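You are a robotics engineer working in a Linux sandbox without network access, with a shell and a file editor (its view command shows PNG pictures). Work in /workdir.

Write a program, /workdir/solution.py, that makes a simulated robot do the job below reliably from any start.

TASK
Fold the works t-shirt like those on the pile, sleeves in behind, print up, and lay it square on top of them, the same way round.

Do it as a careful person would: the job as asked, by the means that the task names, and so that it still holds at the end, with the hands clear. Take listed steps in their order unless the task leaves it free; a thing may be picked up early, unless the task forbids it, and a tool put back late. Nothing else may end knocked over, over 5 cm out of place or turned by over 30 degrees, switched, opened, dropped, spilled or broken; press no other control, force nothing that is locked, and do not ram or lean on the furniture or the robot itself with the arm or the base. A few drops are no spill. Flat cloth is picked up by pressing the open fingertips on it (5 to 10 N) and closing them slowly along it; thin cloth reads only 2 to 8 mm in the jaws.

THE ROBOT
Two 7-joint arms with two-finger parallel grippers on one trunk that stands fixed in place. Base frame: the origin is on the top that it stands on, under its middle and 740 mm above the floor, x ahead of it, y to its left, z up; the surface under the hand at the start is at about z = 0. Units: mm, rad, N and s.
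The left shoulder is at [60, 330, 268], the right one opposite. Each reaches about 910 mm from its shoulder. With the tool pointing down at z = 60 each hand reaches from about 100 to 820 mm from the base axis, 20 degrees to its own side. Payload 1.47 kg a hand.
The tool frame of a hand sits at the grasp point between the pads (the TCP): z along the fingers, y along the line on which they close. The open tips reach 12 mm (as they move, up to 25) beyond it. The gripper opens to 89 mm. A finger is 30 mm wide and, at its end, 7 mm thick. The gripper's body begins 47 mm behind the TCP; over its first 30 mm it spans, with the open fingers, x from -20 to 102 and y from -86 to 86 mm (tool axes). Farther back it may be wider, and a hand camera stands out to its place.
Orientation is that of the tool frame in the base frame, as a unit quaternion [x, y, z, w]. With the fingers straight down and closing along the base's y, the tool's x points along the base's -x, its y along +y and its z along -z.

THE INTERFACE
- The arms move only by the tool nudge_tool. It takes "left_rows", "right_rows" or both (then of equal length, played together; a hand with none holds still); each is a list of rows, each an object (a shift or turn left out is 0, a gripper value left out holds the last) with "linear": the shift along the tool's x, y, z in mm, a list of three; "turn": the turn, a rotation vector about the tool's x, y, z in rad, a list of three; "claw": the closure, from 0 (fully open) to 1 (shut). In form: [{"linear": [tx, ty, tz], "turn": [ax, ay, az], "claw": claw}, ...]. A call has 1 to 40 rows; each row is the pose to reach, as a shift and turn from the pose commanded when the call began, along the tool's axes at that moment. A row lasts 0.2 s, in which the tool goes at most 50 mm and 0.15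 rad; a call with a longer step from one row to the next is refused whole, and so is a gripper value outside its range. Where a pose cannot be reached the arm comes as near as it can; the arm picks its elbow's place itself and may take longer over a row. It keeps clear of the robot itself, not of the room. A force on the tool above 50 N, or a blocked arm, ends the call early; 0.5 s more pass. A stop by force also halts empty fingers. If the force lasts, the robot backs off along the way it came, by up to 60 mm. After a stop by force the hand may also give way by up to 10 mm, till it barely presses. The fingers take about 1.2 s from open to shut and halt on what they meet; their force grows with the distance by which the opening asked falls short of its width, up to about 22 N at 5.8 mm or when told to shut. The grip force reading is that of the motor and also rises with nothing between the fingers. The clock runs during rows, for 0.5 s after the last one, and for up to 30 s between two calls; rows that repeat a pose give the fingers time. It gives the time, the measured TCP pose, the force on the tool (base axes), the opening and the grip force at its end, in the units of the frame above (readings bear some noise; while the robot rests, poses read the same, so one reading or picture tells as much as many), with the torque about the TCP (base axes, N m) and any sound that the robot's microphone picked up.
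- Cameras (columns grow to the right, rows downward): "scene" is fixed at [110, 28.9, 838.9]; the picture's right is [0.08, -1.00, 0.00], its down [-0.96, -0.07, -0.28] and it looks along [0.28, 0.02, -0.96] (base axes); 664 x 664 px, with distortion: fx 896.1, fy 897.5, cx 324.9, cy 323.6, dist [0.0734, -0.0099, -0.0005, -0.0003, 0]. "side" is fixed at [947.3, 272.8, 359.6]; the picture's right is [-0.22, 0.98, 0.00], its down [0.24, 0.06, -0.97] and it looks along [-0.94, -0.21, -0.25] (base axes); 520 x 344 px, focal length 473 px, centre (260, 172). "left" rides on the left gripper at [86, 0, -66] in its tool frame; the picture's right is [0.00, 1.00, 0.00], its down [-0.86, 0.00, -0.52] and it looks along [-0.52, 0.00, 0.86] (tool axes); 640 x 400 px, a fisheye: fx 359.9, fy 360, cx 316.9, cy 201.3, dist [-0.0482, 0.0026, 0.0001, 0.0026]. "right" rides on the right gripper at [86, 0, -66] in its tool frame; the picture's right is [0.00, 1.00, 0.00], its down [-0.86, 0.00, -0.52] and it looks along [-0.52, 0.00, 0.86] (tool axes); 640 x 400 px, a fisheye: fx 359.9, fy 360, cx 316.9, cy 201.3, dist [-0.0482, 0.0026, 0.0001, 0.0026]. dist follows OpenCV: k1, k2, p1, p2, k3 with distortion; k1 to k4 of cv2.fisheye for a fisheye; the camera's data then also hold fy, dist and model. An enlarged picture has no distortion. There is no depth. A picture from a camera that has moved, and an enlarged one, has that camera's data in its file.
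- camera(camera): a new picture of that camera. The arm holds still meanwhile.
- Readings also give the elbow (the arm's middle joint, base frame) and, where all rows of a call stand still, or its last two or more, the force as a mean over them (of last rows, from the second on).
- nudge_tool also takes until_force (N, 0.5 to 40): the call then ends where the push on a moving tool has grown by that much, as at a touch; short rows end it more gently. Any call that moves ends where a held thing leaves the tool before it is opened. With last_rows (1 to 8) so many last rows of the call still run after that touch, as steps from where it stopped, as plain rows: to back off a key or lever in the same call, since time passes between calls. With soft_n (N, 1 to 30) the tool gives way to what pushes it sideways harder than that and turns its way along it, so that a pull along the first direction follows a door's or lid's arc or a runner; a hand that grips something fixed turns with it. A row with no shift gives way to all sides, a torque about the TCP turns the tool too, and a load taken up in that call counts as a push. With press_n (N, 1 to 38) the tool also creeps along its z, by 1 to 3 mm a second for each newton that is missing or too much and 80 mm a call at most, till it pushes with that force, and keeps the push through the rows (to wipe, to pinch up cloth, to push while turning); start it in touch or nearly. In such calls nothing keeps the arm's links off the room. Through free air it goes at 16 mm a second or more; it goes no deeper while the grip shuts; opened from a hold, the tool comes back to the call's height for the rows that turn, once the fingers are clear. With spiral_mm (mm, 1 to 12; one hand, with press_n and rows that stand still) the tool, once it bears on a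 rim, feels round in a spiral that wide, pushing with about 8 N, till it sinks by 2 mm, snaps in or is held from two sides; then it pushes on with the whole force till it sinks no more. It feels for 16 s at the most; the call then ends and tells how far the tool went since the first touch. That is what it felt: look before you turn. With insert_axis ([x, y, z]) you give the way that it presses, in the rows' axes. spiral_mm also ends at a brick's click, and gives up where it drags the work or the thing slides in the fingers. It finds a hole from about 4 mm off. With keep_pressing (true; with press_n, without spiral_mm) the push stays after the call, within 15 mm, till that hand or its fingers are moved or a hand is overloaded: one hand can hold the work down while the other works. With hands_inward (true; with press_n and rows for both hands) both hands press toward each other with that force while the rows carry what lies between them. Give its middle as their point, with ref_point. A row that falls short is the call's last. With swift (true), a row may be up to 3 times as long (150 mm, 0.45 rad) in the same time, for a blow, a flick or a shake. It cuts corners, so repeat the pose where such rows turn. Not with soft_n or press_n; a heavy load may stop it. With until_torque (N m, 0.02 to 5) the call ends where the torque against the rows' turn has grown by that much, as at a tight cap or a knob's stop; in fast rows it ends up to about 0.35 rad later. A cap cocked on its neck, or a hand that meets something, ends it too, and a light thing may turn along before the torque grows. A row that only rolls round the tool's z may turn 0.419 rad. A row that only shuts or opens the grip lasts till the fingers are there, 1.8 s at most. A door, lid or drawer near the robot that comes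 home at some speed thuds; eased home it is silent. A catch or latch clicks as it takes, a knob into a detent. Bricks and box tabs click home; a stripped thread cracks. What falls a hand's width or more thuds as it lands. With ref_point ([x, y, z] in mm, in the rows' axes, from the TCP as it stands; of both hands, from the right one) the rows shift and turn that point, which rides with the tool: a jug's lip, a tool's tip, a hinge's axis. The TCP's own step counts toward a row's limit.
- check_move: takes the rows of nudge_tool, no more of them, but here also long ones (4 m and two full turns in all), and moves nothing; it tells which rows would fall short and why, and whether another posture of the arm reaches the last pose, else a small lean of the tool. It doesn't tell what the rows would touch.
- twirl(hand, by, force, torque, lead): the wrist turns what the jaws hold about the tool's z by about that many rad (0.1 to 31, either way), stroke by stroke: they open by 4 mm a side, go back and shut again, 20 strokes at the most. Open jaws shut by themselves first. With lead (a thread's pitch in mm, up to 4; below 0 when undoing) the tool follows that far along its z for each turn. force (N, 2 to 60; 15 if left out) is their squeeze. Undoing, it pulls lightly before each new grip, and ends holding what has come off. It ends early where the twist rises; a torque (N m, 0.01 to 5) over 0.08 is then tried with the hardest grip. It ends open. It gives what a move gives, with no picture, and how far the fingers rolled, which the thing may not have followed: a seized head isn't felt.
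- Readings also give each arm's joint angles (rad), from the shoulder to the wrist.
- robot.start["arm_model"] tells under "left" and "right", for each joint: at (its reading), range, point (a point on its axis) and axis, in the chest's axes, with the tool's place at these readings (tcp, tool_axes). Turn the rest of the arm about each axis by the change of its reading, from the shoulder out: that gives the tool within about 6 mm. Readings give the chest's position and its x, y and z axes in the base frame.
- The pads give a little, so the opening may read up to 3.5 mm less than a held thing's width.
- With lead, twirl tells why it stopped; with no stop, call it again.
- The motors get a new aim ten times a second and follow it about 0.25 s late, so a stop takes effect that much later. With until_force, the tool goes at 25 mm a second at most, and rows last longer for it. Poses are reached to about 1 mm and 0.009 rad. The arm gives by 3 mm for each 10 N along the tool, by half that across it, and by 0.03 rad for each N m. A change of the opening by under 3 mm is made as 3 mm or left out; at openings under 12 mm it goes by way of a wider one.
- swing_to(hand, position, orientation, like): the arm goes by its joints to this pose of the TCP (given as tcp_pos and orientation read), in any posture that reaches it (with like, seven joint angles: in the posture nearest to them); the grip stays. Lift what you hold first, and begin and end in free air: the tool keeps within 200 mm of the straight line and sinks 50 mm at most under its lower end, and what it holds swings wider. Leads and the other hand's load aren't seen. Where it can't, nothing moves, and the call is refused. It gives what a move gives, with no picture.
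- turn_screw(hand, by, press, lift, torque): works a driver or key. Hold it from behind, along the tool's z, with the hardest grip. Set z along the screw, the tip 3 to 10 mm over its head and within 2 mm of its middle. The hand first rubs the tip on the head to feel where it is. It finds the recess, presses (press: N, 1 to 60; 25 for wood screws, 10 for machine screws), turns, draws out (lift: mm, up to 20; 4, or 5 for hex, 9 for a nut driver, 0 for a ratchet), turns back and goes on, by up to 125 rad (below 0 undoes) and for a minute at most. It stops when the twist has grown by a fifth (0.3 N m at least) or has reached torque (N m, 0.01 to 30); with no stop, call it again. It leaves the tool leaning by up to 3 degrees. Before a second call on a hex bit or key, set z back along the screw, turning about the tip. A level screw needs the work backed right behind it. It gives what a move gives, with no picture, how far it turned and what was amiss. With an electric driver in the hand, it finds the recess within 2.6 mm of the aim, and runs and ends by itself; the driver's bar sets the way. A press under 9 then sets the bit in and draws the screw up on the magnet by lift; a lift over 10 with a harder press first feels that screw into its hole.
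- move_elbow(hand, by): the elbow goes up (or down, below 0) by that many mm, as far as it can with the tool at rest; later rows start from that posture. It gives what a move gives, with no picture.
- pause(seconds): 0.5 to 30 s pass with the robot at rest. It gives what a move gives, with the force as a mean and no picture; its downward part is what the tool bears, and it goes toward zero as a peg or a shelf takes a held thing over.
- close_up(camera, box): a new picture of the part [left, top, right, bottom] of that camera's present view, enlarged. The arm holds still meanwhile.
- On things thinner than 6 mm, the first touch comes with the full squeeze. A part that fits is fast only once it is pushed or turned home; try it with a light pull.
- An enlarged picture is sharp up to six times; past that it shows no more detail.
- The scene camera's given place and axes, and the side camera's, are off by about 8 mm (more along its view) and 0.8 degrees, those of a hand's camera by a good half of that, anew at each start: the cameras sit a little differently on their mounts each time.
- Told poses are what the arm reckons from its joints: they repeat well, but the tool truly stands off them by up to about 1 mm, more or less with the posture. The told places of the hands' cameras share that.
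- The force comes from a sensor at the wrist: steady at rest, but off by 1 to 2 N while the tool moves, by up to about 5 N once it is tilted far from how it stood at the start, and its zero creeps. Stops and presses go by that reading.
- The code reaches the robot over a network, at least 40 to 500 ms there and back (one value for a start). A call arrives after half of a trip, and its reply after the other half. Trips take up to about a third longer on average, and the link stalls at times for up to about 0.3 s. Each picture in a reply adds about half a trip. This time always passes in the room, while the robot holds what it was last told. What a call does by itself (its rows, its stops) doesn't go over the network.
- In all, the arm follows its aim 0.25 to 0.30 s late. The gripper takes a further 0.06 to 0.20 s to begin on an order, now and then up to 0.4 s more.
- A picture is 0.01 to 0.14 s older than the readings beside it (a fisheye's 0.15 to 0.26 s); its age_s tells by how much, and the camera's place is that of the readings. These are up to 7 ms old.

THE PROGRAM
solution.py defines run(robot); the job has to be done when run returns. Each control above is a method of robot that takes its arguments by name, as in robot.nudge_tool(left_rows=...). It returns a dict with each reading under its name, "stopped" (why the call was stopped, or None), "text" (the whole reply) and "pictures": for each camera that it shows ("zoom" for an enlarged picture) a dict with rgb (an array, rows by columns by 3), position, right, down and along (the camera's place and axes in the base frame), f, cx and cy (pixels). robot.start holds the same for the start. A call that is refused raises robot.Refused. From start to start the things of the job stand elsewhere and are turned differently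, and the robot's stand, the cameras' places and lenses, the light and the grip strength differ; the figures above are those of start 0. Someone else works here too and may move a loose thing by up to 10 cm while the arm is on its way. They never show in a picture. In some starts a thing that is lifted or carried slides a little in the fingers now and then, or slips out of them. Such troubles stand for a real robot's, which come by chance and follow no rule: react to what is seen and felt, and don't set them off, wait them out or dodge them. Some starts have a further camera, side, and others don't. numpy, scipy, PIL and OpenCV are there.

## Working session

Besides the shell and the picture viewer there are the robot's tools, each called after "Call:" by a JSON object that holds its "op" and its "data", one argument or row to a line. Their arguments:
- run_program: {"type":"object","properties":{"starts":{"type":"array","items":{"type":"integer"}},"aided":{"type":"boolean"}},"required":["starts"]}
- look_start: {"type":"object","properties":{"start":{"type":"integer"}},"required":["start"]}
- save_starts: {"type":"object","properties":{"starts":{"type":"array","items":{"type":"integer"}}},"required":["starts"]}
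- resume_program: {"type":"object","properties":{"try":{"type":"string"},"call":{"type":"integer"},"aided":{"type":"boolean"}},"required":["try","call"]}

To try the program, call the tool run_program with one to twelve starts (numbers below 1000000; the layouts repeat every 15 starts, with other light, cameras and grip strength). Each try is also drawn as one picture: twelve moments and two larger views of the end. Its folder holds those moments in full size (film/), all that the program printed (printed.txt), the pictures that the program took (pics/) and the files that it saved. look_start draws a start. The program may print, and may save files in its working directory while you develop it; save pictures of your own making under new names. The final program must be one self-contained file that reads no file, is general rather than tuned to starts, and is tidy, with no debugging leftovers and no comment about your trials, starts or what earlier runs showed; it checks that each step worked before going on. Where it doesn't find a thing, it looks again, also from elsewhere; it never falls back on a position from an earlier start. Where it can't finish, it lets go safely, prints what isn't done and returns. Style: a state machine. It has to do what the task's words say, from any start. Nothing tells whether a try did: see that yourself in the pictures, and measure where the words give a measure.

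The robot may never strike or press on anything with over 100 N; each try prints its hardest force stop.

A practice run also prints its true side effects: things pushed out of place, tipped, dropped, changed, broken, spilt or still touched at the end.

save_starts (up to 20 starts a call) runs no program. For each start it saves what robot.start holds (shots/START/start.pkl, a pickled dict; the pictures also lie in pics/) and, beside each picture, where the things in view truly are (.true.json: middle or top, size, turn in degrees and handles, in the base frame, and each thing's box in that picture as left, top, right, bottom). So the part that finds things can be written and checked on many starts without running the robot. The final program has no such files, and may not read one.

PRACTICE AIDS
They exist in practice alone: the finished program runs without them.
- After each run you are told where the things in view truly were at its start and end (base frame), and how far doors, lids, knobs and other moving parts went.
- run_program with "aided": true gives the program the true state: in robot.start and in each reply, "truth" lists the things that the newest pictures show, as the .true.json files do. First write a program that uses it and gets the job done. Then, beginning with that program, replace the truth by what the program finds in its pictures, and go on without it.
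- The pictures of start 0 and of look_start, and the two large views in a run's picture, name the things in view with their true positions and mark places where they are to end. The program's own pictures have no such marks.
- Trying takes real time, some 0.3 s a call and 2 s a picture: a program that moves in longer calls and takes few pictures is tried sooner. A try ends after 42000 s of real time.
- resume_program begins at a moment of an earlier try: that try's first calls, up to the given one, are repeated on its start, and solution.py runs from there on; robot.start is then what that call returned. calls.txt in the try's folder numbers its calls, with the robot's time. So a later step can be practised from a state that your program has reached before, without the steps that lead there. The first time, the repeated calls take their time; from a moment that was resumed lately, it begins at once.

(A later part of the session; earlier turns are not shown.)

View /workdir/pics/m_scene.png

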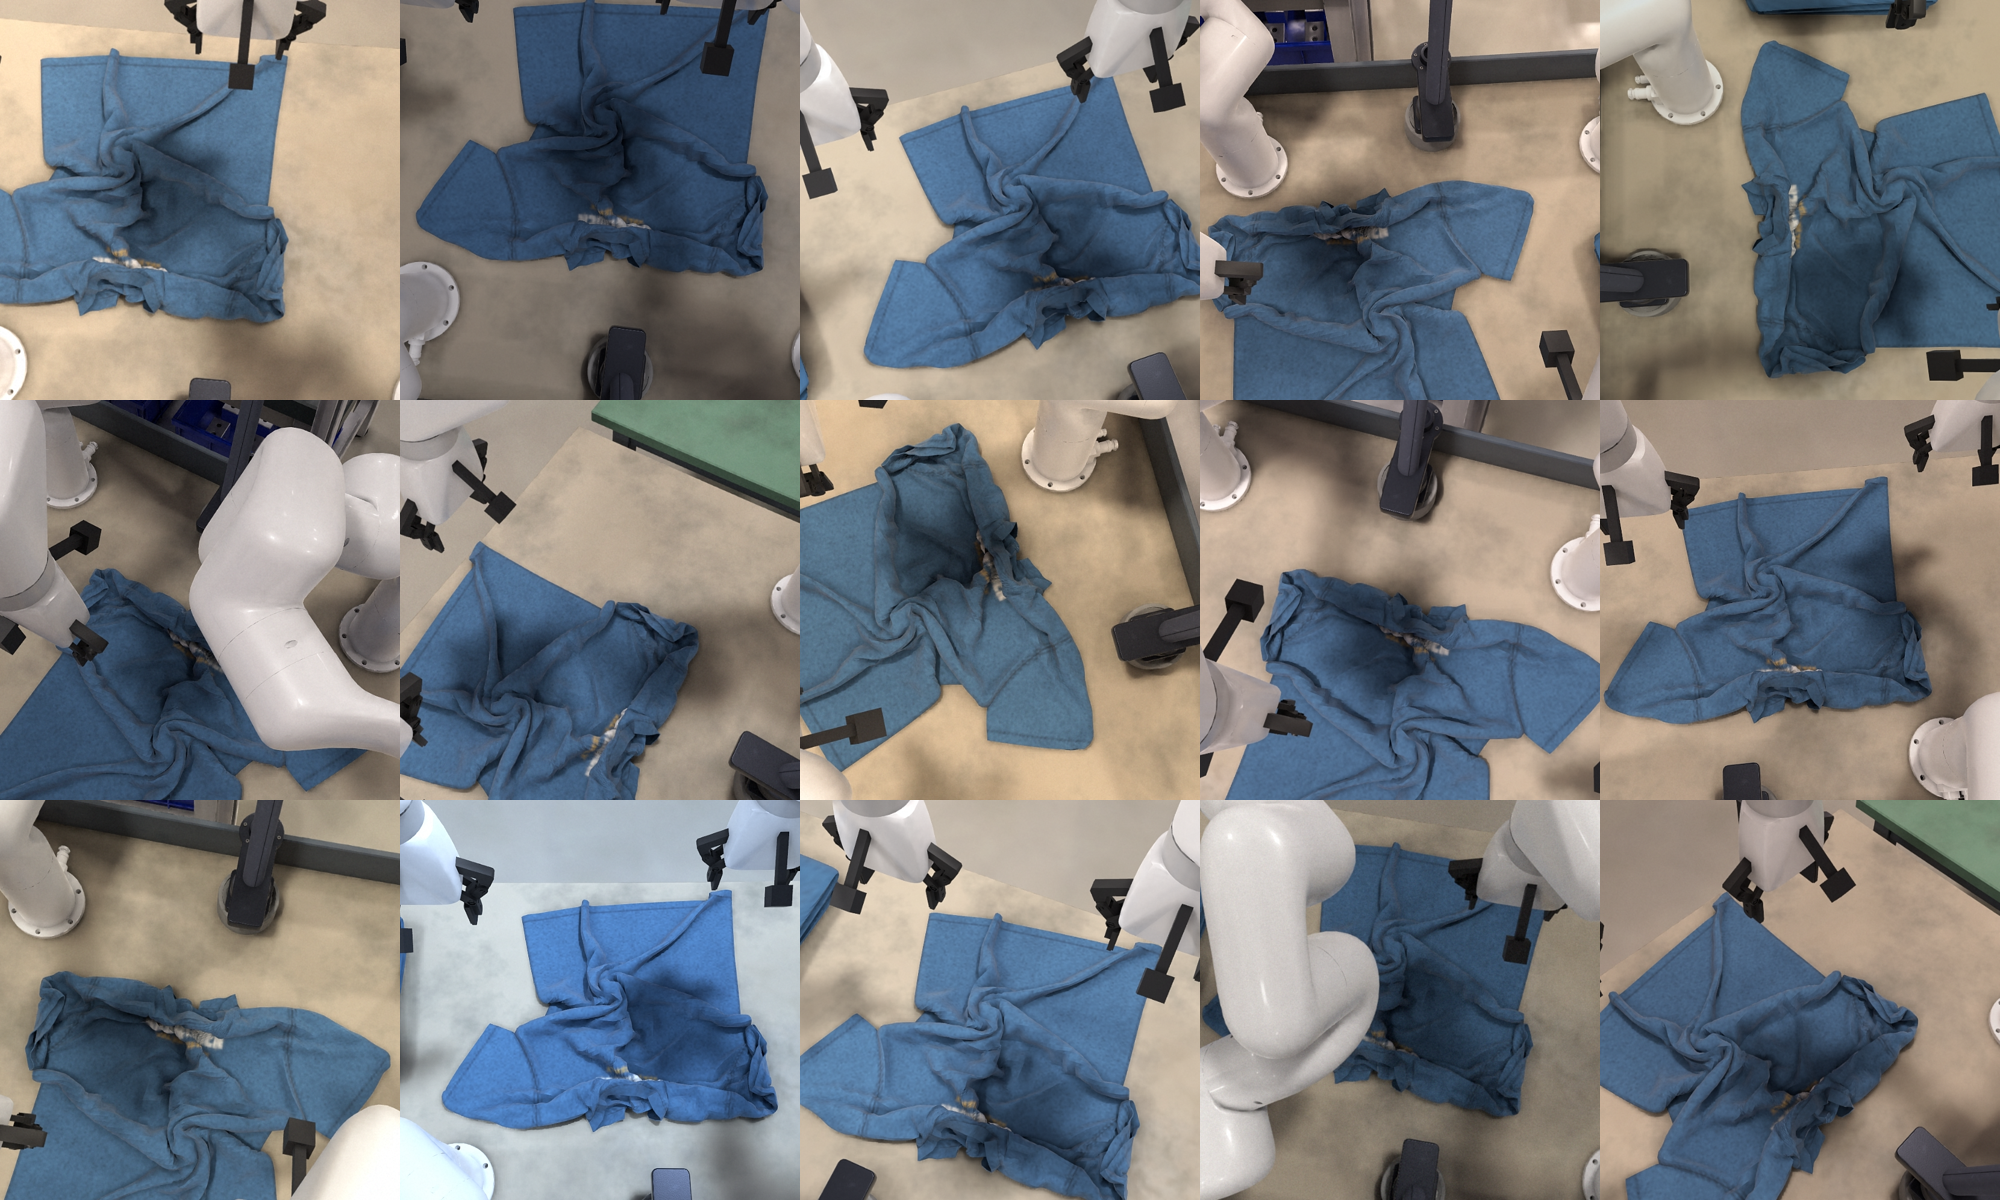

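View /workdir/pics/m_left.png

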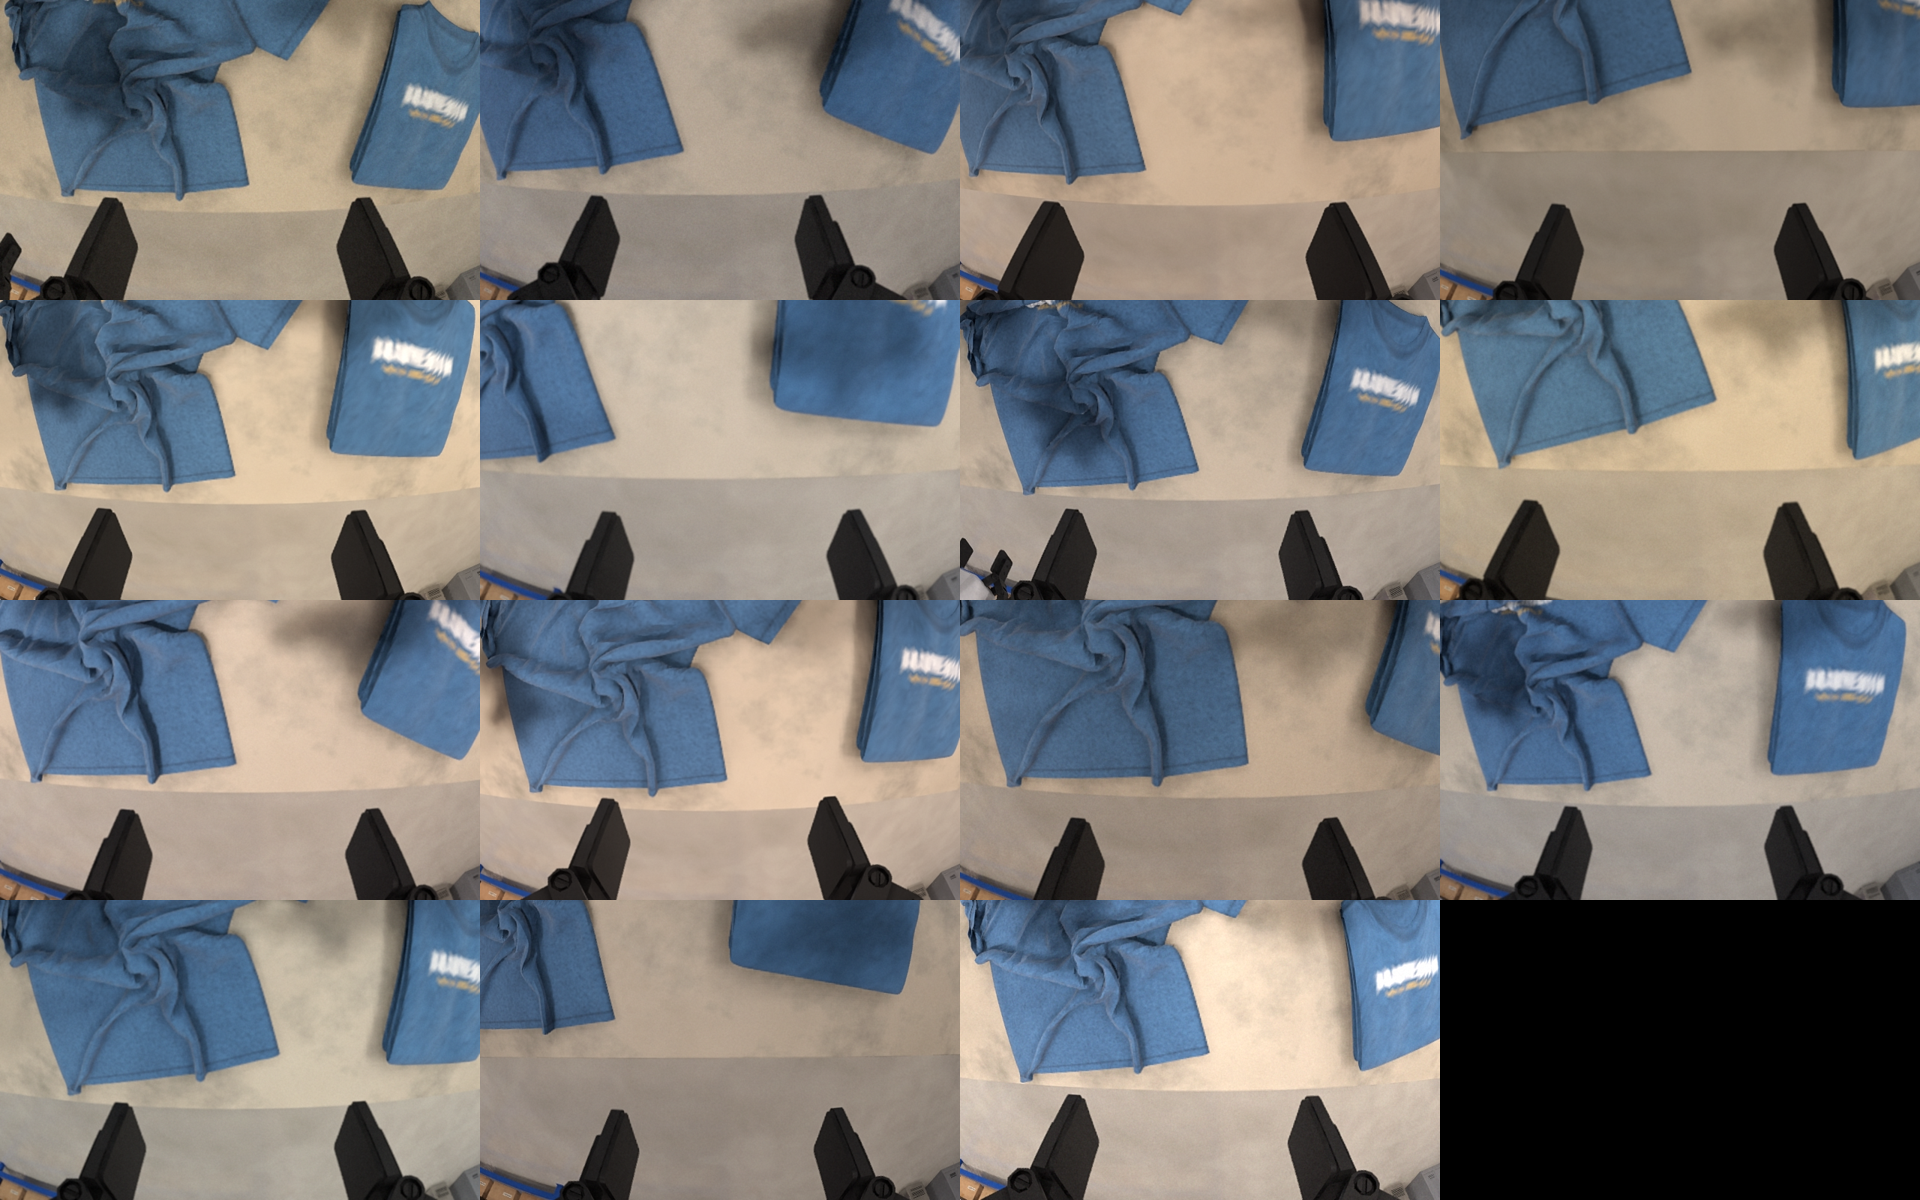

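View /workdir/pics/m_right.png

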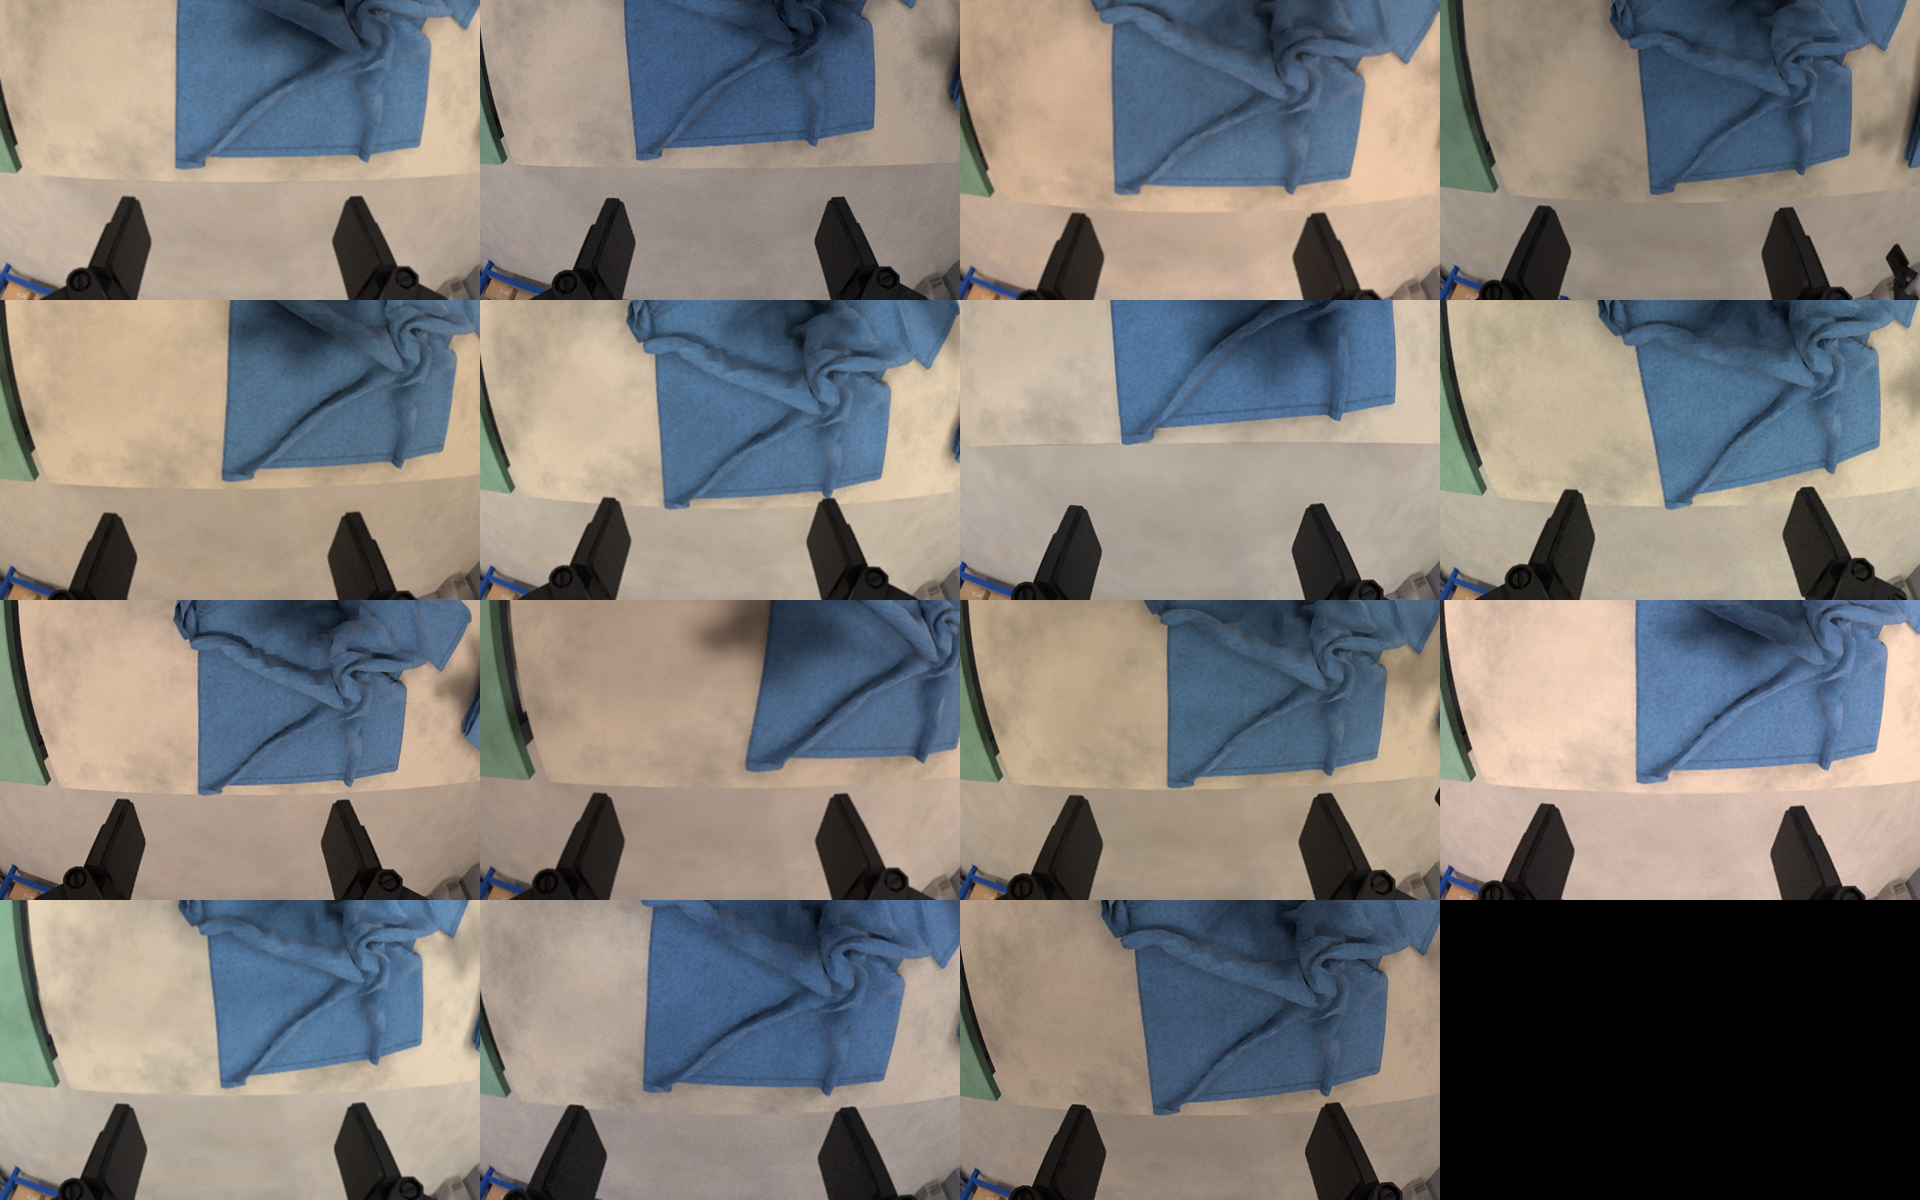

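View /workdir/pics/m_side.png

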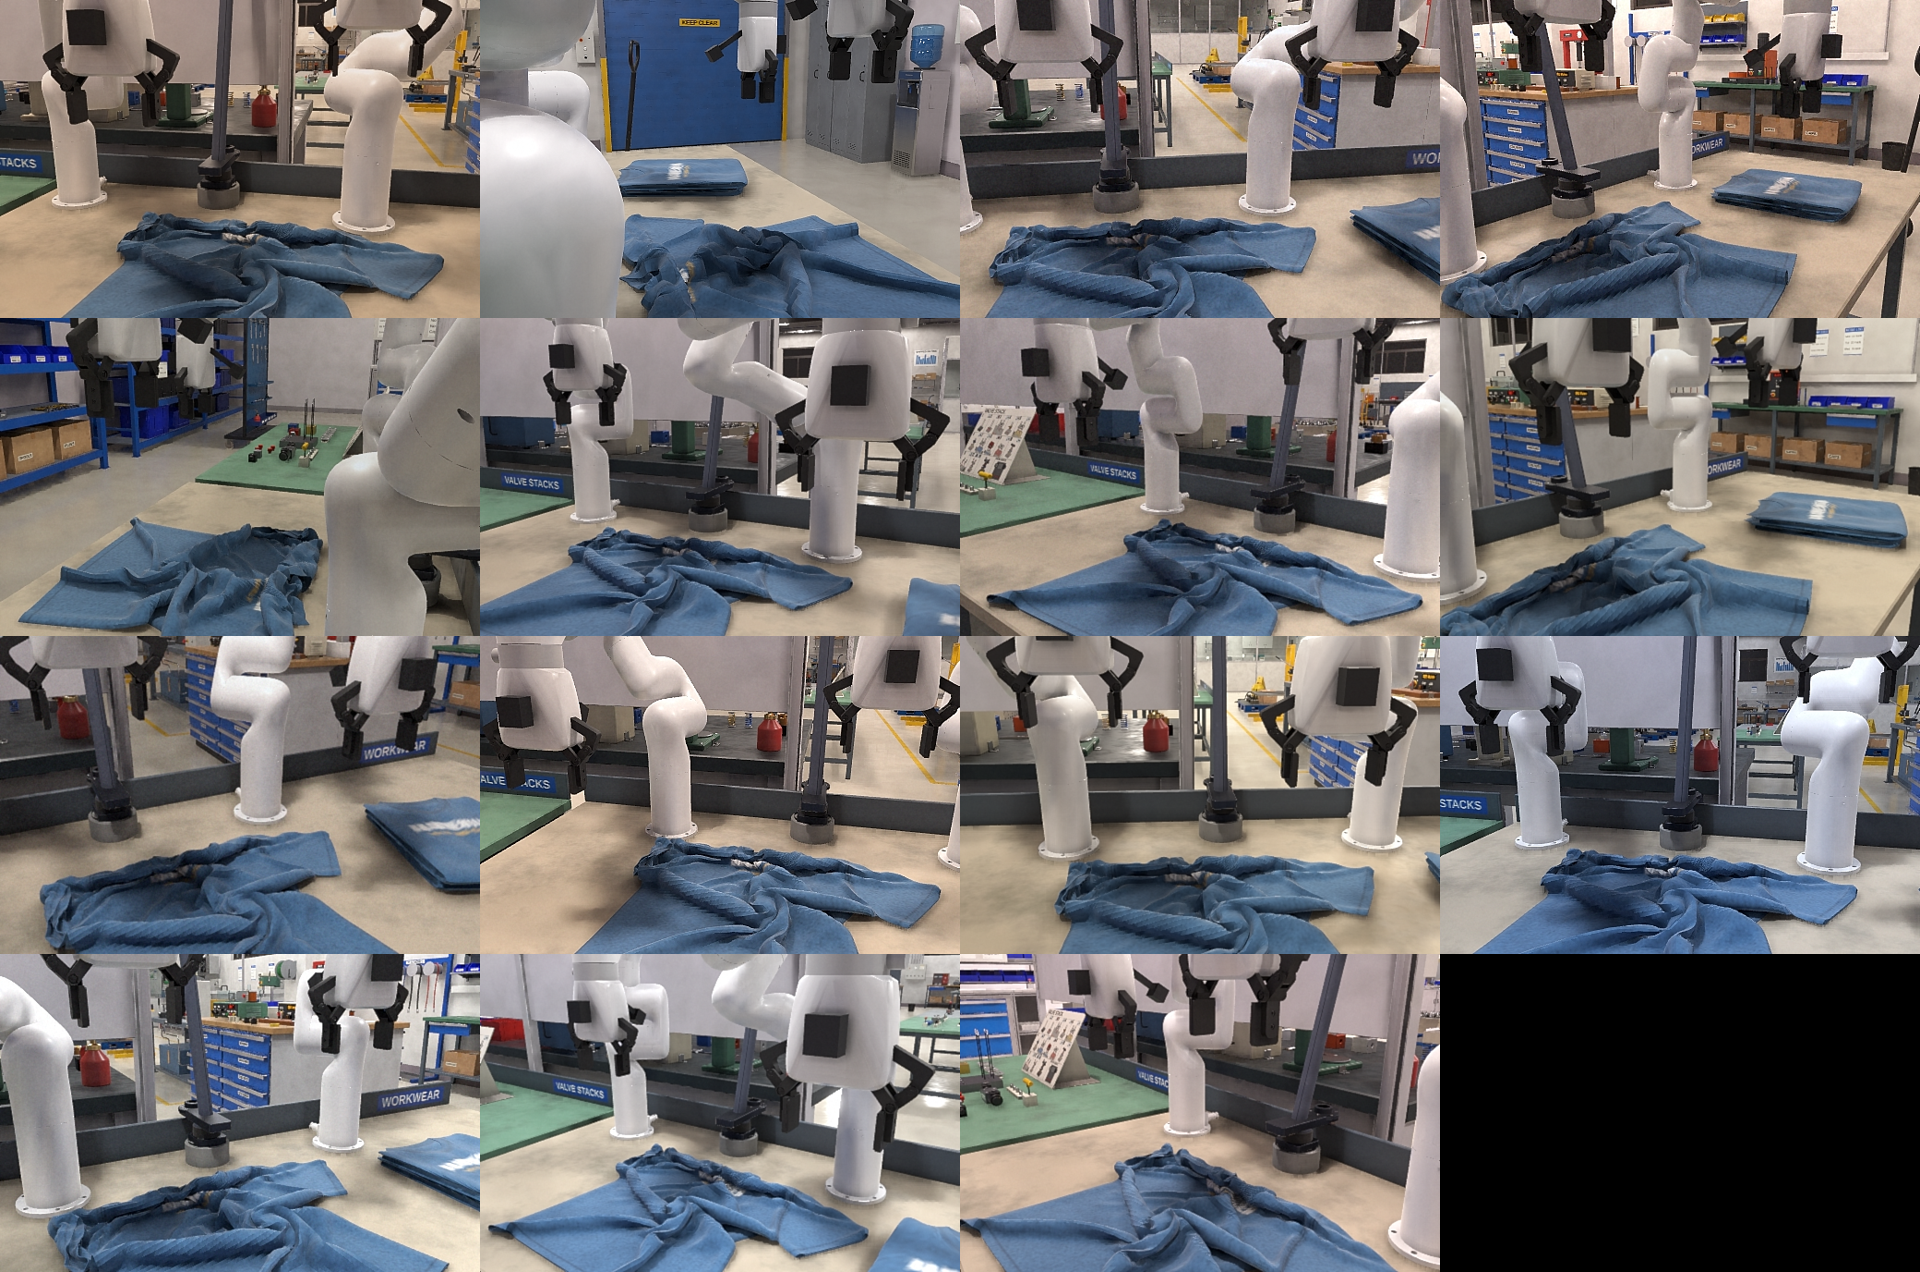

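```bash
cd /workdir; python3 -c "
import json,glob,pickle
for i in range(15):
    th={}
    for f in glob.glob(f'shots/{i}/pics/*.true.json'):
        for t in json.load(open(f))['things']:
            th[(t['name'],tuple(t['centre']))]=t
    s=pickle.load(open(f'shots/{i}/start.pkl','rb'))
    print(i, s['left_tcp_pos'], s['right_tcp_pos'], s['pictures']['scene']['position'], s['pictures']['scene']['f'], s['pictures']['scene']['rgb'].shape, s['pictures']['left']['rgb'].shape,s['pictures']['left']['f'], s['chest position'])
    for k,t in th.items():
        print('    ',{a:b for a,b in t.items() if a not in('box','corners','tilt','top_z','name')})
"
```

```text
0 [344.4, 309.5, 333.8] [462.5, 0.1, 279.6] [110.   28.9 838.9] 896.1 (664, 664, 3) (400, 640, 3) 359.9 [0.1, 0.0, 268.0]
     {'centre': [329.0, 128.0, 12.0], 'own_corners': [[611.0, -99.0, 10.0], [572.0, 330.0, 2.0], [193.0, 444.0, 7.0], [191.0, -84.0, 40.0]], 'lies_open': 0.56, 'neck': [181.0, 147.0, 2.0]}
1 [446.8, 293.2, 264.2] [461.7, -30.6, 317.3] [185.5  58.6 888.1] 896.1 (664, 664, 3) (400, 640, 3) 359.9 [0.1, 0.1, 268.1]
     {'centre': [327.0, 36.0, 12.0], 'own_corners': [[621.0, -176.0, 10.0], [561.0, 250.0, 2.0], [176.0, 345.0, 7.0], [201.0, -183.0, 40.0]], 'lies_open': 0.56, 'neck': [179.0, 47.0, 2.0]}
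     {'centre': [350.0, 607.0, 29.0], 'size': [286.0, 372.0, 20.0], 'yaw': 75.0, 'foot_top_z': [20.0, 39.0]}
     {'centre': [338.0, 612.0, 9.0], 'size': [286.0, 372.0, 20.0], 'yaw': 72.0, 'foot_top_z': [-4.0, 22.0]}
2 [403.8, 316.9, 290.2] [388.5, -50.1, 292.6] [ 43.8 228.8 843.3] 873.7 (664, 664, 3) (400, 640, 3) 359.9 [0.0, -0.0, 267.9]
     {'centre': [319.0, 43.0, 12.0], 'own_corners': [[592.0, -194.0, 10.0], [570.0, 236.0, 2.0], [196.0, 365.0, 7.0], [173.0, -164.0, 40.0]], 'lies_open': 0.56, 'neck': [172.0, 68.0, 2.0]}
     {'centre': [311.0, 610.0, 29.0], 'size': [286.0, 372.0, 20.0], 'yaw': 99.0, 'foot_top_z': [20.0, 39.0]}
     {'centre': [295.0, 606.0, 9.0], 'size': [286.0, 372.0, 20.0], 'yaw': 96.0, 'foot_top_z': [-4.0, 22.0]}
3 [526.8, 62.3, 275.9] [356.6, -294.2, 352.3] [479.9 -92.6 894.2] 896.1 (664, 664, 3) (400, 640, 3) 359.9 [0.1, -0.0, 268.0]
     {'centre': [308.0, -146.0, 12.0], 'own_corners': [[613.0, -341.0, 10.0], [528.0, 81.0, 2.0], [139.0, 154.0, 7.0], [194.0, -372.0, 40.0]], 'lies_open': 0.56, 'neck': [159.0, -143.0, 2.0]}
     {'centre': [366.0, 401.0, 29.0], 'size': [286.0, 372.0, 20.0], 'yaw': 98.0, 'foot_top_z': [20.0, 39.0]}
4 [359.5, 291.6, 346.2] [448.0, -115.0, 285.5] [229.4 -71.4 888.9] 896.1 (664, 664, 3) (400, 640, 3) 359.9 [0.1, -0.0, 268.1]
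     {'centre': [333.0, 86.0, 12.0], 'own_corners': [[620.0, -135.0, 10.0], [573.0, 292.0, 2.0], [192.0, 400.0, 7.0], [199.0, -129.0, 40.0]], 'lies_open': 0.57, 'neck': [185.0, 102.0, 2.0]}
     {'centre': [335.0, 588.0, 29.0], 'size': [286.0, 372.0, 20.0], 'yaw': 88.0, 'foot_top_z': [20.0, 39.0]}
5 [503.8, 433.3, 242.6] [389.1, -37.3, 297.3] [510.9 220.6 909.8] 896.1 (664, 664, 3) (400, 640, 3) 359.9 [-0.2, 0.0, 268.1]
     {'centre': [345.0, 77.0, 12.0], 'own_corners': [[637.0, -137.0, 10.0], [580.0, 289.0, 2.0], [197.0, 388.0, 7.0], [216.0, -137.0, 40.0]], 'lies_open': 0.57, 'neck': [197.0, 90.0, 2.0]}
     {'centre': [360.0, 627.0, 29.0], 'size': [286.0, 372.0, 20.0], 'yaw': 88.0, 'foot_top_z': [20.0, 39.0]}
     {'centre': [343.0, 638.0, 9.0], 'size': [286.0, 372.0, 20.0], 'yaw': 85.0, 'foot_top_z': [-4.0, 22.0]}
6 [366.8, 282.3, 348.7] [547.6, -30.3, 264.5] [139.8 267.  866.8] 896.1 (664, 664, 3) (400, 640, 3) 359.9 [0.1, 0.2, 268.0]
     {'centre': [343.0, 70.0, 12.0], 'own_corners': [[642.0, -133.0, 10.0], [570.0, 291.0, 2.0], [183.0, 375.0, 7.0], [222.0, -152.0, 41.0]], 'lies_open': 0.57, 'neck': [194.0, 78.0, 2.0]}
7 [462.8, 20.4, 314.9] [397.3, -295.6, 284.9] [261.8  16.  875.2] 896.1 (664, 664, 3) (400, 640, 3) 359.9 [0.0, -0.1, 268.1]
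     {'centre': [320.0, -158.0, 12.0], 'own_corners': [[641.0, -325.0, 10.0], [519.0, 88.0, 2.0], [125.0, 126.0, 7.0], [226.0, -393.0, 41.0]], 'lies_open': 0.56, 'neck': [171.0, -168.0, 2.0]}
8 [447.3, 290.1, 275.8] [384.8, -72.1, 342.4] [336.9  84.2 886.4] 896.1 (664, 664, 3) (400, 640, 3) 359.9 [-0.0, 0.1, 268.0]
     {'centre': [348.0, 75.0, 12.0], 'own_corners': [[635.0, -146.0, 10.0], [588.0, 281.0, 2.0], [207.0, 389.0, 7.0], [215.0, -140.0, 40.0]], 'lies_open': 0.57, 'neck': [200.0, 91.0, 2.0]}
     {'centre': [361.0, 620.0, 29.0], 'size': [286.0, 372.0, 20.0], 'yaw': 73.0, 'foot_top_z': [20.0, 39.0]}
     {'centre': [350.0, 623.0, 9.0], 'size': [286.0, 372.0, 20.0], 'yaw': 71.0, 'foot_top_z': [-4.0, 22.0]}
9 [380.3, 91.8, 299.4] [477.4, -357.1, 242.6] [ 32.  -76.5 872.1] 821.4 (664, 664, 3) (400, 640, 3) 359.9 [0.2, 0.2, 267.9]
     {'centre': [325.0, -90.0, 12.0], 'own_corners': [[606.0, -318.0, 10.0], [570.0, 110.0, 2.0], [192.0, 228.0, 7.0], [186.0, -301.0, 40.0]], 'lies_open': 0.56, 'neck': [178.0, -70.0, 2.0]}
10 [455.6, 79.1, 263.5] [406.8, -220.9, 324.9] [377.2 -13.4 859.6] 896.1 (664, 664, 3) (400, 640, 3) 359.9 [-0.1, -0.0, 267.9]
     {'centre': [342.0, -59.0, 12.0], 'own_corners': [[631.0, -277.0, 10.0], [581.0, 150.0, 2.0], [199.0, 254.0, 8.0], [211.0, -277.0, 41.0]], 'lies_open': 0.57, 'neck': [196.0, -43.0, 2.0]}
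11 [351.2, 302.1, 343.4] [448.9, -112.8, 275.9] [  7.6 108.4 855.7] 826.9 (664, 664, 3) (400, 640, 3) 359.9 [0.0, -0.1, 268.0]
     {'centre': [326.0, 44.0, 12.0], 'own_corners': [[616.0, -172.0, 10.0], [562.0, 254.0, 2.0], [179.0, 355.0, 7.0], [196.0, -173.0, 41.0]], 'lies_open': 0.56, 'neck': [178.0, 57.0, 2.0]}
     {'centre': [363.0, 599.0, 29.0], 'size': [286.0, 372.0, 20.0], 'yaw': 94.0, 'foot_top_z': [20.0, 39.0]}
12 [386.2, 65.4, 297.6] [386.2, -254.5, 343.8] [  47.4 -208.3  851.1] 896.1 (664, 664, 3) (400, 640, 3) 359.9 [0.1, -0.0, 268.1]
     {'centre': [309.0, -99.0, 12.0], 'own_corners': [[618.0, -289.0, 10.0], [526.0, 132.0, 2.0], [136.0, 198.0, 7.0], [199.0, -327.0, 40.0]], 'lies_open': 0.57, 'neck': [161.0, -99.0, 2.0]}
13 [507.6, 418.3, 293.9] [387.5, -57.3, 286.6] [102.7  38.9 909.7] 896.1 (664, 664, 3) (400, 640, 3) 359.9 [-0.0, 0.1, 268.0]
     {'centre': [317.0, 69.0, 12.0], 'own_corners': [[583.0, -177.0, 10.0], [574.0, 253.0, 2.0], [204.0, 394.0, 7.0], [165.0, -133.0, 40.0]], 'lies_open': 0.57, 'neck': [171.0, 98.0, 2.0]}
     {'centre': [328.0, 576.0, 29.0], 'size': [286.0, 372.0, 20.0], 'yaw': 85.0, 'foot_top_z': [20.0, 39.0]}
     {'centre': [312.0, 591.0, 9.0], 'size': [286.0, 372.0, 20.0], 'yaw': 82.0, 'foot_top_z': [-4.0, 22.0]}
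14 [393.9, 242.1, 341.8] [385.1, -70.7, 284.4] [ 32.7 254.6 832.2] 896.1 (664, 664, 3) (400, 640, 3) 359.9 [-0.2, -0.1, 268.0]
     {'centre': [332.0, 46.0, 12.0], 'own_corners': [[632.0, -156.0, 10.0], [558.0, 267.0, 2.0], [171.0, 351.0, 7.0], [212.0, -177.0, 40.0]], 'lies_open': 0.56, 'neck': [183.0, 53.0, 2.0]}
```

View /workdir/runs/002_start1/pics/000_left.png

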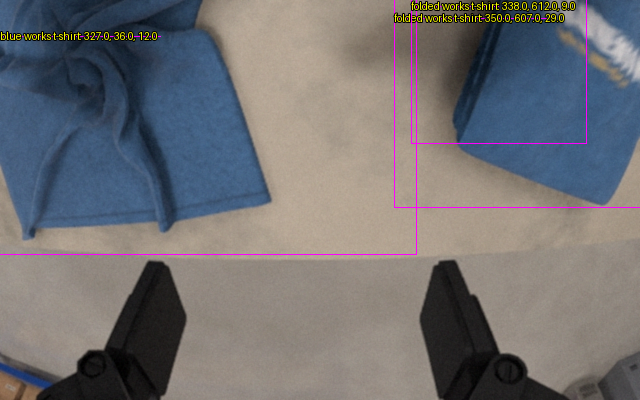

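```bash
mkdir -p /workdir/dev && cd /workdir/dev && cat > lib.py <<'EOF'
import time
import numpy as np
import cv2
from scipy.spatial.transform import Rotation as Rot, Slerp

HANDS = ("left", "right")
DOWN = np.diag([-1.0, 1.0, -1.0])


def tool(yaw=0.0, pitch=0.0, roll=0.0):
    """Fingers down; pitch>0 leans the fingertips away from the camera's side, yaw about vertical (deg)."""
    return Rot.from_euler("ZYX", [yaw, -pitch, roll], degrees=True).as_matrix() @ DOWN


def project(pic, pts):
    d = np.asarray(pts, float) - np.asarray(pic["position"], float)
    x, y, z = d @ np.asarray(pic["right"]), d @ np.asarray(pic["down"]), d @ np.asarray(pic["along"])
    model, k = pic.get("model"), pic.get("dist")
    if model == "fisheye":
        r = np.hypot(x, y) + 1e-9
        t = np.arctan2(r, z)
        t2 = t * t
        s = t * (1 + t2 * (k[0] + t2 * (k[1] + t2 * (k[2] + t2 * k[3])))) / r
        a, b, ok = x * s, y * s, t < 1.25
    else:
        ok = z > 1
        zz = np.where(ok, z, 1)
        a, b = x / zz, y / zz
        if model == "radial":
            r2 = a * a + b * b
            ok &= r2 < 1
            g = 1 + r2 * (k[0] + r2 * (k[1] + r2 * k[4]))
            a, b = (a * g + 2 * k[2] * a * b + k[3] * (r2 + 2 * a * a),
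                    b * g + k[2] * (r2 + 2 * b * b) + 2 * k[3] * a * b)
    u = pic["cx"] + pic["f"] * a
    v = pic["cy"] + pic.get("fy", pic["f"]) * b
    return np.where(ok, u, -1e4), np.where(ok, v, -1e4)


def ortho(pic, z=0.0, xr=(-100, 800), yr=(-800, 1000), res=1.5):
    xs = np.arange(xr[1], xr[0], -res)
    ys = np.arange(yr[1], yr[0], -res)
    X, Y = np.meshgrid(xs, ys, indexing="ij")
    u, v = project(pic, np.stack([X, Y, np.full_like(X, z)], -1))
    return cv2.remap(pic["rgb"], u.astype(np.float32), v.astype(np.float32), cv2.INTER_LINEAR)


class Bot:
    def __init__(self, robot):
        self.r = robot
        self.last = dict(robot.start)
        self.claw = {h: 0.0 if robot.start[h + "_grip_width"] > 80 else (1.0 if robot.start[h + "_grip_width"] < 15 else 1 - robot.start[h + "_grip_width"] / 89) for h in HANDS}
        self.t0 = time.time()

    def note(self, rep):
        self.last.update(rep)
        return rep

    def pos(self, h):
        return np.array(self.last[h + "_tcp_pos"], float)

    def rot(self, h):
        return Rot.from_quat(self.last[h + "_orientation"]).as_matrix()

    def force(self, h):
        return np.array(self.last[h + "_wrist_force"], float)

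    def width(self, h):
        return self.last[h + "_grip_width"]

    def rows(self, h, poses):
        p0, R0 = self.pos(h), self.rot(h)
        out = []
        for p, R, c in poses:
            row = {"linear": (R0.T @ (np.asarray(p) - p0)).tolist(),
                   "turn": Rot.from_matrix(R0.T @ R).as_rotvec().tolist()}
            if c is not None:
                row["claw"] = float(c)
            out.append(row)
        return out

    def play(self, paths, **kw):
        n = len(next(iter(paths.values())))
        rep = None
        for i in range(0, n, 40):
            rep = self.note(self.r.nudge_tool(**{h + "_rows": self.rows(h, p[i:i + 40]) for h, p in paths.items()}, **kw))
            if rep["stopped"]:
                print("   stopped:", rep["stopped"])
                break
        return rep

    def plan(self, goals, speed=200.0, spin=0.12):
        """goals: hand -> list of (position, rotation or None[, claw]); all hands pass their k-th point together."""
        cur = {h: (self.pos(h), self.rot(h)) for h in goals}
        paths = {h: [] for h in goals}
        for k in range(len(next(iter(goals.values())))):
            leg, n = {}, 1
            for h, g in goals.items():
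                p = cur[h][0] if g[k][0] is None else np.asarray(g[k][0], float)
                R = cur[h][1] if len(g[k]) < 2 or g[k][1] is None else g[k][1]
                w = Rot.from_matrix(cur[h][1].T @ R).as_rotvec()
                leg[h] = (p, R, w, g[k][2] if len(g[k]) > 2 else None)
                n = max(n, int(np.ceil(np.linalg.norm(p - cur[h][0]) / (speed * 0.2))), int(np.ceil(np.linalg.norm(w) / spin)))
            for h, (p, R, w, c) in leg.items():
                for i in range(1, n + 1):
                    s = i / n
                    paths[h].append((cur[h][0] + s * (p - cur[h][0]), cur[h][1] @ Rot.from_rotvec(s * w).as_matrix(), c))
                cur[h] = (p, R)
        return paths

    def go(self, speed=200.0, spin=0.12, kw=None, **goals):
        goals = {h: (g if isinstance(g, list) else [g]) for h, g in goals.items()}
        return self.play(self.plan(goals, speed, spin), **(kw or {}))

    def look(self, cam):
        return self.note(self.r.camera(camera=cam))["pictures"][cam]

    def log(self, tag=""):
        L = self.last
        print(f"[{tag}] t={L['time_s']:.1f} real={time.time()-self.t0:.0f}", *[f"| {h[0].upper()} {self.pos(h).round(0).tolist()} F{self.force(h).round(1).tolist()} w{self.width(h)}" for h in HANDS], flush=True)
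EOF
cat > mk.sh <<'EOF'
#!/bin/bash
cat /workdir/dev/lib.py "$@" > /workdir/solution.py
EOF
chmod +x mk.sh
cat > e1.py <<'EOF'

def run(robot):
    b = Bot(robot)
    b.log("start")
    rep = b.go(left=([400, 550, 520], tool(0, -25)), right=([380, -50, 520], tool(0, -25)))
    b.log("up")
    print(rep["text"]); print(rep.keys(), rep["pictures"].keys())
    for h in ("left", "right", "scene"):
        b.look(h); b.log("pic")
    print(robot.check_move(left_rows=b.rows("left", [([400, 750, 600], tool(0, -31), None)]))["text"])
    b.go(left=([350, 700, 400], tool(0, -31)), right=([380, -450, 520], tool(0, -25)))
    b.log("up")
    for h in ("left", "right", "scene"):
        b.look(h); b.log("pic")
    rep = robot.close_up(camera="left", box=[160, 60, 480, 380]); b.log("zoom")
    print({k: (v if k != "rgb" else v.shape) for k, v in rep["pictures"]["zoom"].items()})
EOF
./mk.sh e1.py
```

```text
(no output)
```

Call:
{"op": "run_program", "data": {
  "starts": [0],
  "aided": true
}}

```text
start 0: the program ran to its end; ended at 6 s after 10 calls; force stops 0; side effects: none; picture: runs/003_start0/film.png
truly, at the start (base frame, mm): blue works t-shirt middle [329.0, 128.0, 12.0], its own corners (two of the hem, then the upper outer ends) [[611.0, -99.0, 10.0], [572.0, 330.0, 2.0], [193.0, 444.0, 7.0], [191.0, -84.0, 40.0]], the middle of its top edge [181.0, 147.0, 2.0], 56% lying open
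truly, at the end (base frame, mm): blue works t-shirt middle [329.0, 128.0, 12.0], its own corners (two of the hem, then the upper outer ends) [[611.0, -99.0, 10.0], [572.0, 330.0, 2.0], [193.0, 444.0, 7.0], [191.0, -84.0, 40.0]], the middle of its top edge [181.0, 147.0, 2.0], 56% lying open
.1
right_joint angles: [0.48, 0.531, 0.216, 0.469, 0.216, 2.452, -2.306]
right_elbow: [225.0, -230.9, 495.2]
right hand out of reach, approached as far as the arm can: row 8 (row 8: the arm is stretched; short by 23.0 mm and 0.035 rad)
left joints allow a turn about the tool's z of: [0.0, -6.283]
right joints allow a turn about the tool's z of: [5.411, -0.873]
chest position: [0.1, 0.0, 268.0]
chest axes: [[1.0, -0.0001, 0.0], [0.0001, 1.0, 0.0], [0.0, 0.0, 1.0]]
dict_keys(['stopped', 'text', 'time_s', 'left_tcp_pos', 'left_orientation', 'left_wrist_force', 'left_torque', 'left_grip_width', 'left_grip_force', 'left_joint angles', 'left_elbow', 'left hand out of reach, approached as far as the arm can', 'right_tcp_pos', 'right_orientation', 'right_wrist_force', 'right_torque', 'right_grip_width', 'right_grip_force', 'right_joint angles', 'right_elbow', 'right hand out of reach, approached as far as the arm can', "left joints allow a turn about the tool's z of", "right joints allow a turn about the tool's z of", 'chest position', 'chest axes', 'truth', 'pictures']) dict_keys([])
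[pic] t=2.5 real=12 | L [394.0, 524.0, 500.0] F[-0.9, -0.1, 0.0] w88.9 | R [385.0, -46.0, 499.0] F[-0.6, 1.0, -0.6] w88.9
[pic] t=2.5 real=15 | L [394.0, 524.0, 500.0] F[-0.9, -0.1, 0.0] w88.9 | R [385.0, -46.0, 499.0] F[-0.6, 1.0, -0.6] w88.9
[pic] t=2.5 real=17 | L [394.0, 524.0, 500.0] F[-0.9, -0.1, 0.0] w88.9 | R [385.0, -46.0, 499.0] F[-0.6, 1.0, -0.6] w88.9
left hand would fall short: row 1 (row 1: joint 7 at its end (1 is at the shoulder); short by 246.0 mm and 0.157 rad; no clear posture reaches the last pose from here)
[up] t=4.8 real=24 | L [390.0, 537.0, 492.0] F[-0.9, -0.1, 0.1] w88.9 | R [386.0, -82.0, 500.0] F[-1.1, 0.9, -0.5] w88.9
[pic] t=4.8 real=26 | L [390.0, 537.0, 492.0] F[-0.9, -0.1, 0.1] w88.9 | R [386.0, -82.0, 500.0] F[-1.1, 0.9, -0.5] w88.9
[pic] t=4.8 real=28 | L [390.0, 537.0, 492.0] F[-0.9, -0.1, 0.1] w88.9 | R [386.0, -82.0, 500.0] F[-1.1, 0.9, -0.5] w88.9
[pic] t=4.8 real=30 | L [390.0, 537.0, 492.0] F[-0.9, -0.1, 0.1] w88.9 | R [386.0, -82.0, 500.0] F[-1.1, 0.9, -0.5] w88.9
[zoom] t=4.8 real=32 | L [390.0, 537.0, 492.0] F[-0.9, -0.1, 0.1] w88.9 | R [386.0, -82.0, 500.0] F[-1.1, 0.9, -0.5] w88.9
{'position': array([336.7, 537.6, 588.4]), 'right': array([-6.0e-04,  1.0e+00, -1.7e-03]), 'down': array([9.898e-01, 9.000e-04, 1.427e-01]), 'along': array([ 0.1427, -0.0016, -0.9898]), 'f': 591.7, 'cx': 312.3, 'cy': 276.0, 'age_s': 0.159, 'rgb': (640, 640, 3)}
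```

```bash
cd /workdir; ls runs/003_start0 runs/003_start0/*/; cat runs/003_start0/calls.txt | cut -c1-200; head -c 1500 runs/003_start0/printed.txt
```

```text
runs/003_start0:
calls.txt
film
film.png
pics
printed.txt
solution.py

runs/003_start0/film/:
00_0s.png
01_0s.png
02_3s.png
03_3s.png
04_3s.png
05_3s.png
06_5s.png
07_5s.png
08_5s.png
09_5s.png
10_6s.png
11_6s.png

runs/003_start0/pics/:
000_left.json
000_left.png
000_right.json
000_right.png
000_scene.json
000_scene.png
000_side.json
000_side.png
002_left.json
002_left.png
003_right.json
003_right.png
004_scene.json
004_scene.png
007_left.json
007_left.png
008_right.json
008_right.png
009_scene.json
009_scene.png
010_zoom.json
010_zoom.png
1 2.5 s nudge_tool
2 2.6 s camera
3 2.8 s camera
4 2.9 s camera
5 3.1 s check_move
6 4.8 s nudge_tool
7 4.9 s camera
8 5.1 s camera
9 5.3 s camera
10 5.5 s close_up
[start] t=0.0 real=0 | L [344.0, 310.0, 334.0] F[0.0, 0.0, 0.0] w88.9 | R [462.0, 0.0, 280.0] F[0.0, 0.0, 0.0] w88.9
[up] t=2.5 real=10 | L [394.0, 524.0, 500.0] F[-0.9, -0.1, 0.0] w88.9 | R [385.0, -46.0, 499.0] F[-0.6, 1.0, -0.6] w88.9
time_s: 2.5
left_tcp_pos: [393.9, 523.5, 500.0]
left_orientation: [0.0, 0.982, -0.002, -0.191]
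left_wrist_force: [-0.9, -0.1, 0.0]
left_torque: [0.01, -0.14, -0.01]
left_grip_width: 88.9
left_grip_force: 0.1
left_joint angles: [2.051, -0.747, -1.22, 0.778, -1.026, 2.71, -3.061]
left_elbow: [189.9, 472.2, 495.0]
left hand out of reach, approached as far as the arm can: row 8 (row 8: the arm would meet the robot's body; short by 34.0 mm and 0.052 rad)
right_tcp_pos: [385.3, -45.6, 498.9]
right_orientation: [0.002, 0.98, 0.0, -0.197]
right_wrist_force: [-0.6, 1.0, -0.6]
right_torque: [-0.15, -0.05, 0.06]
right_grip_width: 88.9
right_grip_force: 0.1
right_joint angles: [0.48, 0.531, 0.216, 0.469, 0.216, 2.452, -2.306]
right_elbow: [225.0, -230.9, 495.2]
right hand out of reach, approached as far as the arm can: row 8 (row 8: the arm is stretched; short by 23.0 mm and 0.035 rad)
left joints allow a turn about the tool's z of: [0.0, -6.283]
right joints allow a turn about the tool's z of: [5.411, -0.873]
chest position: [0.1, 0.0, 268.0]
chest axes: [[1.0, -0.0001, 0.0], [0.0001, 1.0, 0.0], [0.0, 0.0, 1.0]]
dict_keys(['stopped', 'text', 'time_s', 'left_tcp_pos', 'left_orientation', 'left_wrist_force', 'left_torque', 'left_grip_width', 'left_grip_fo
```

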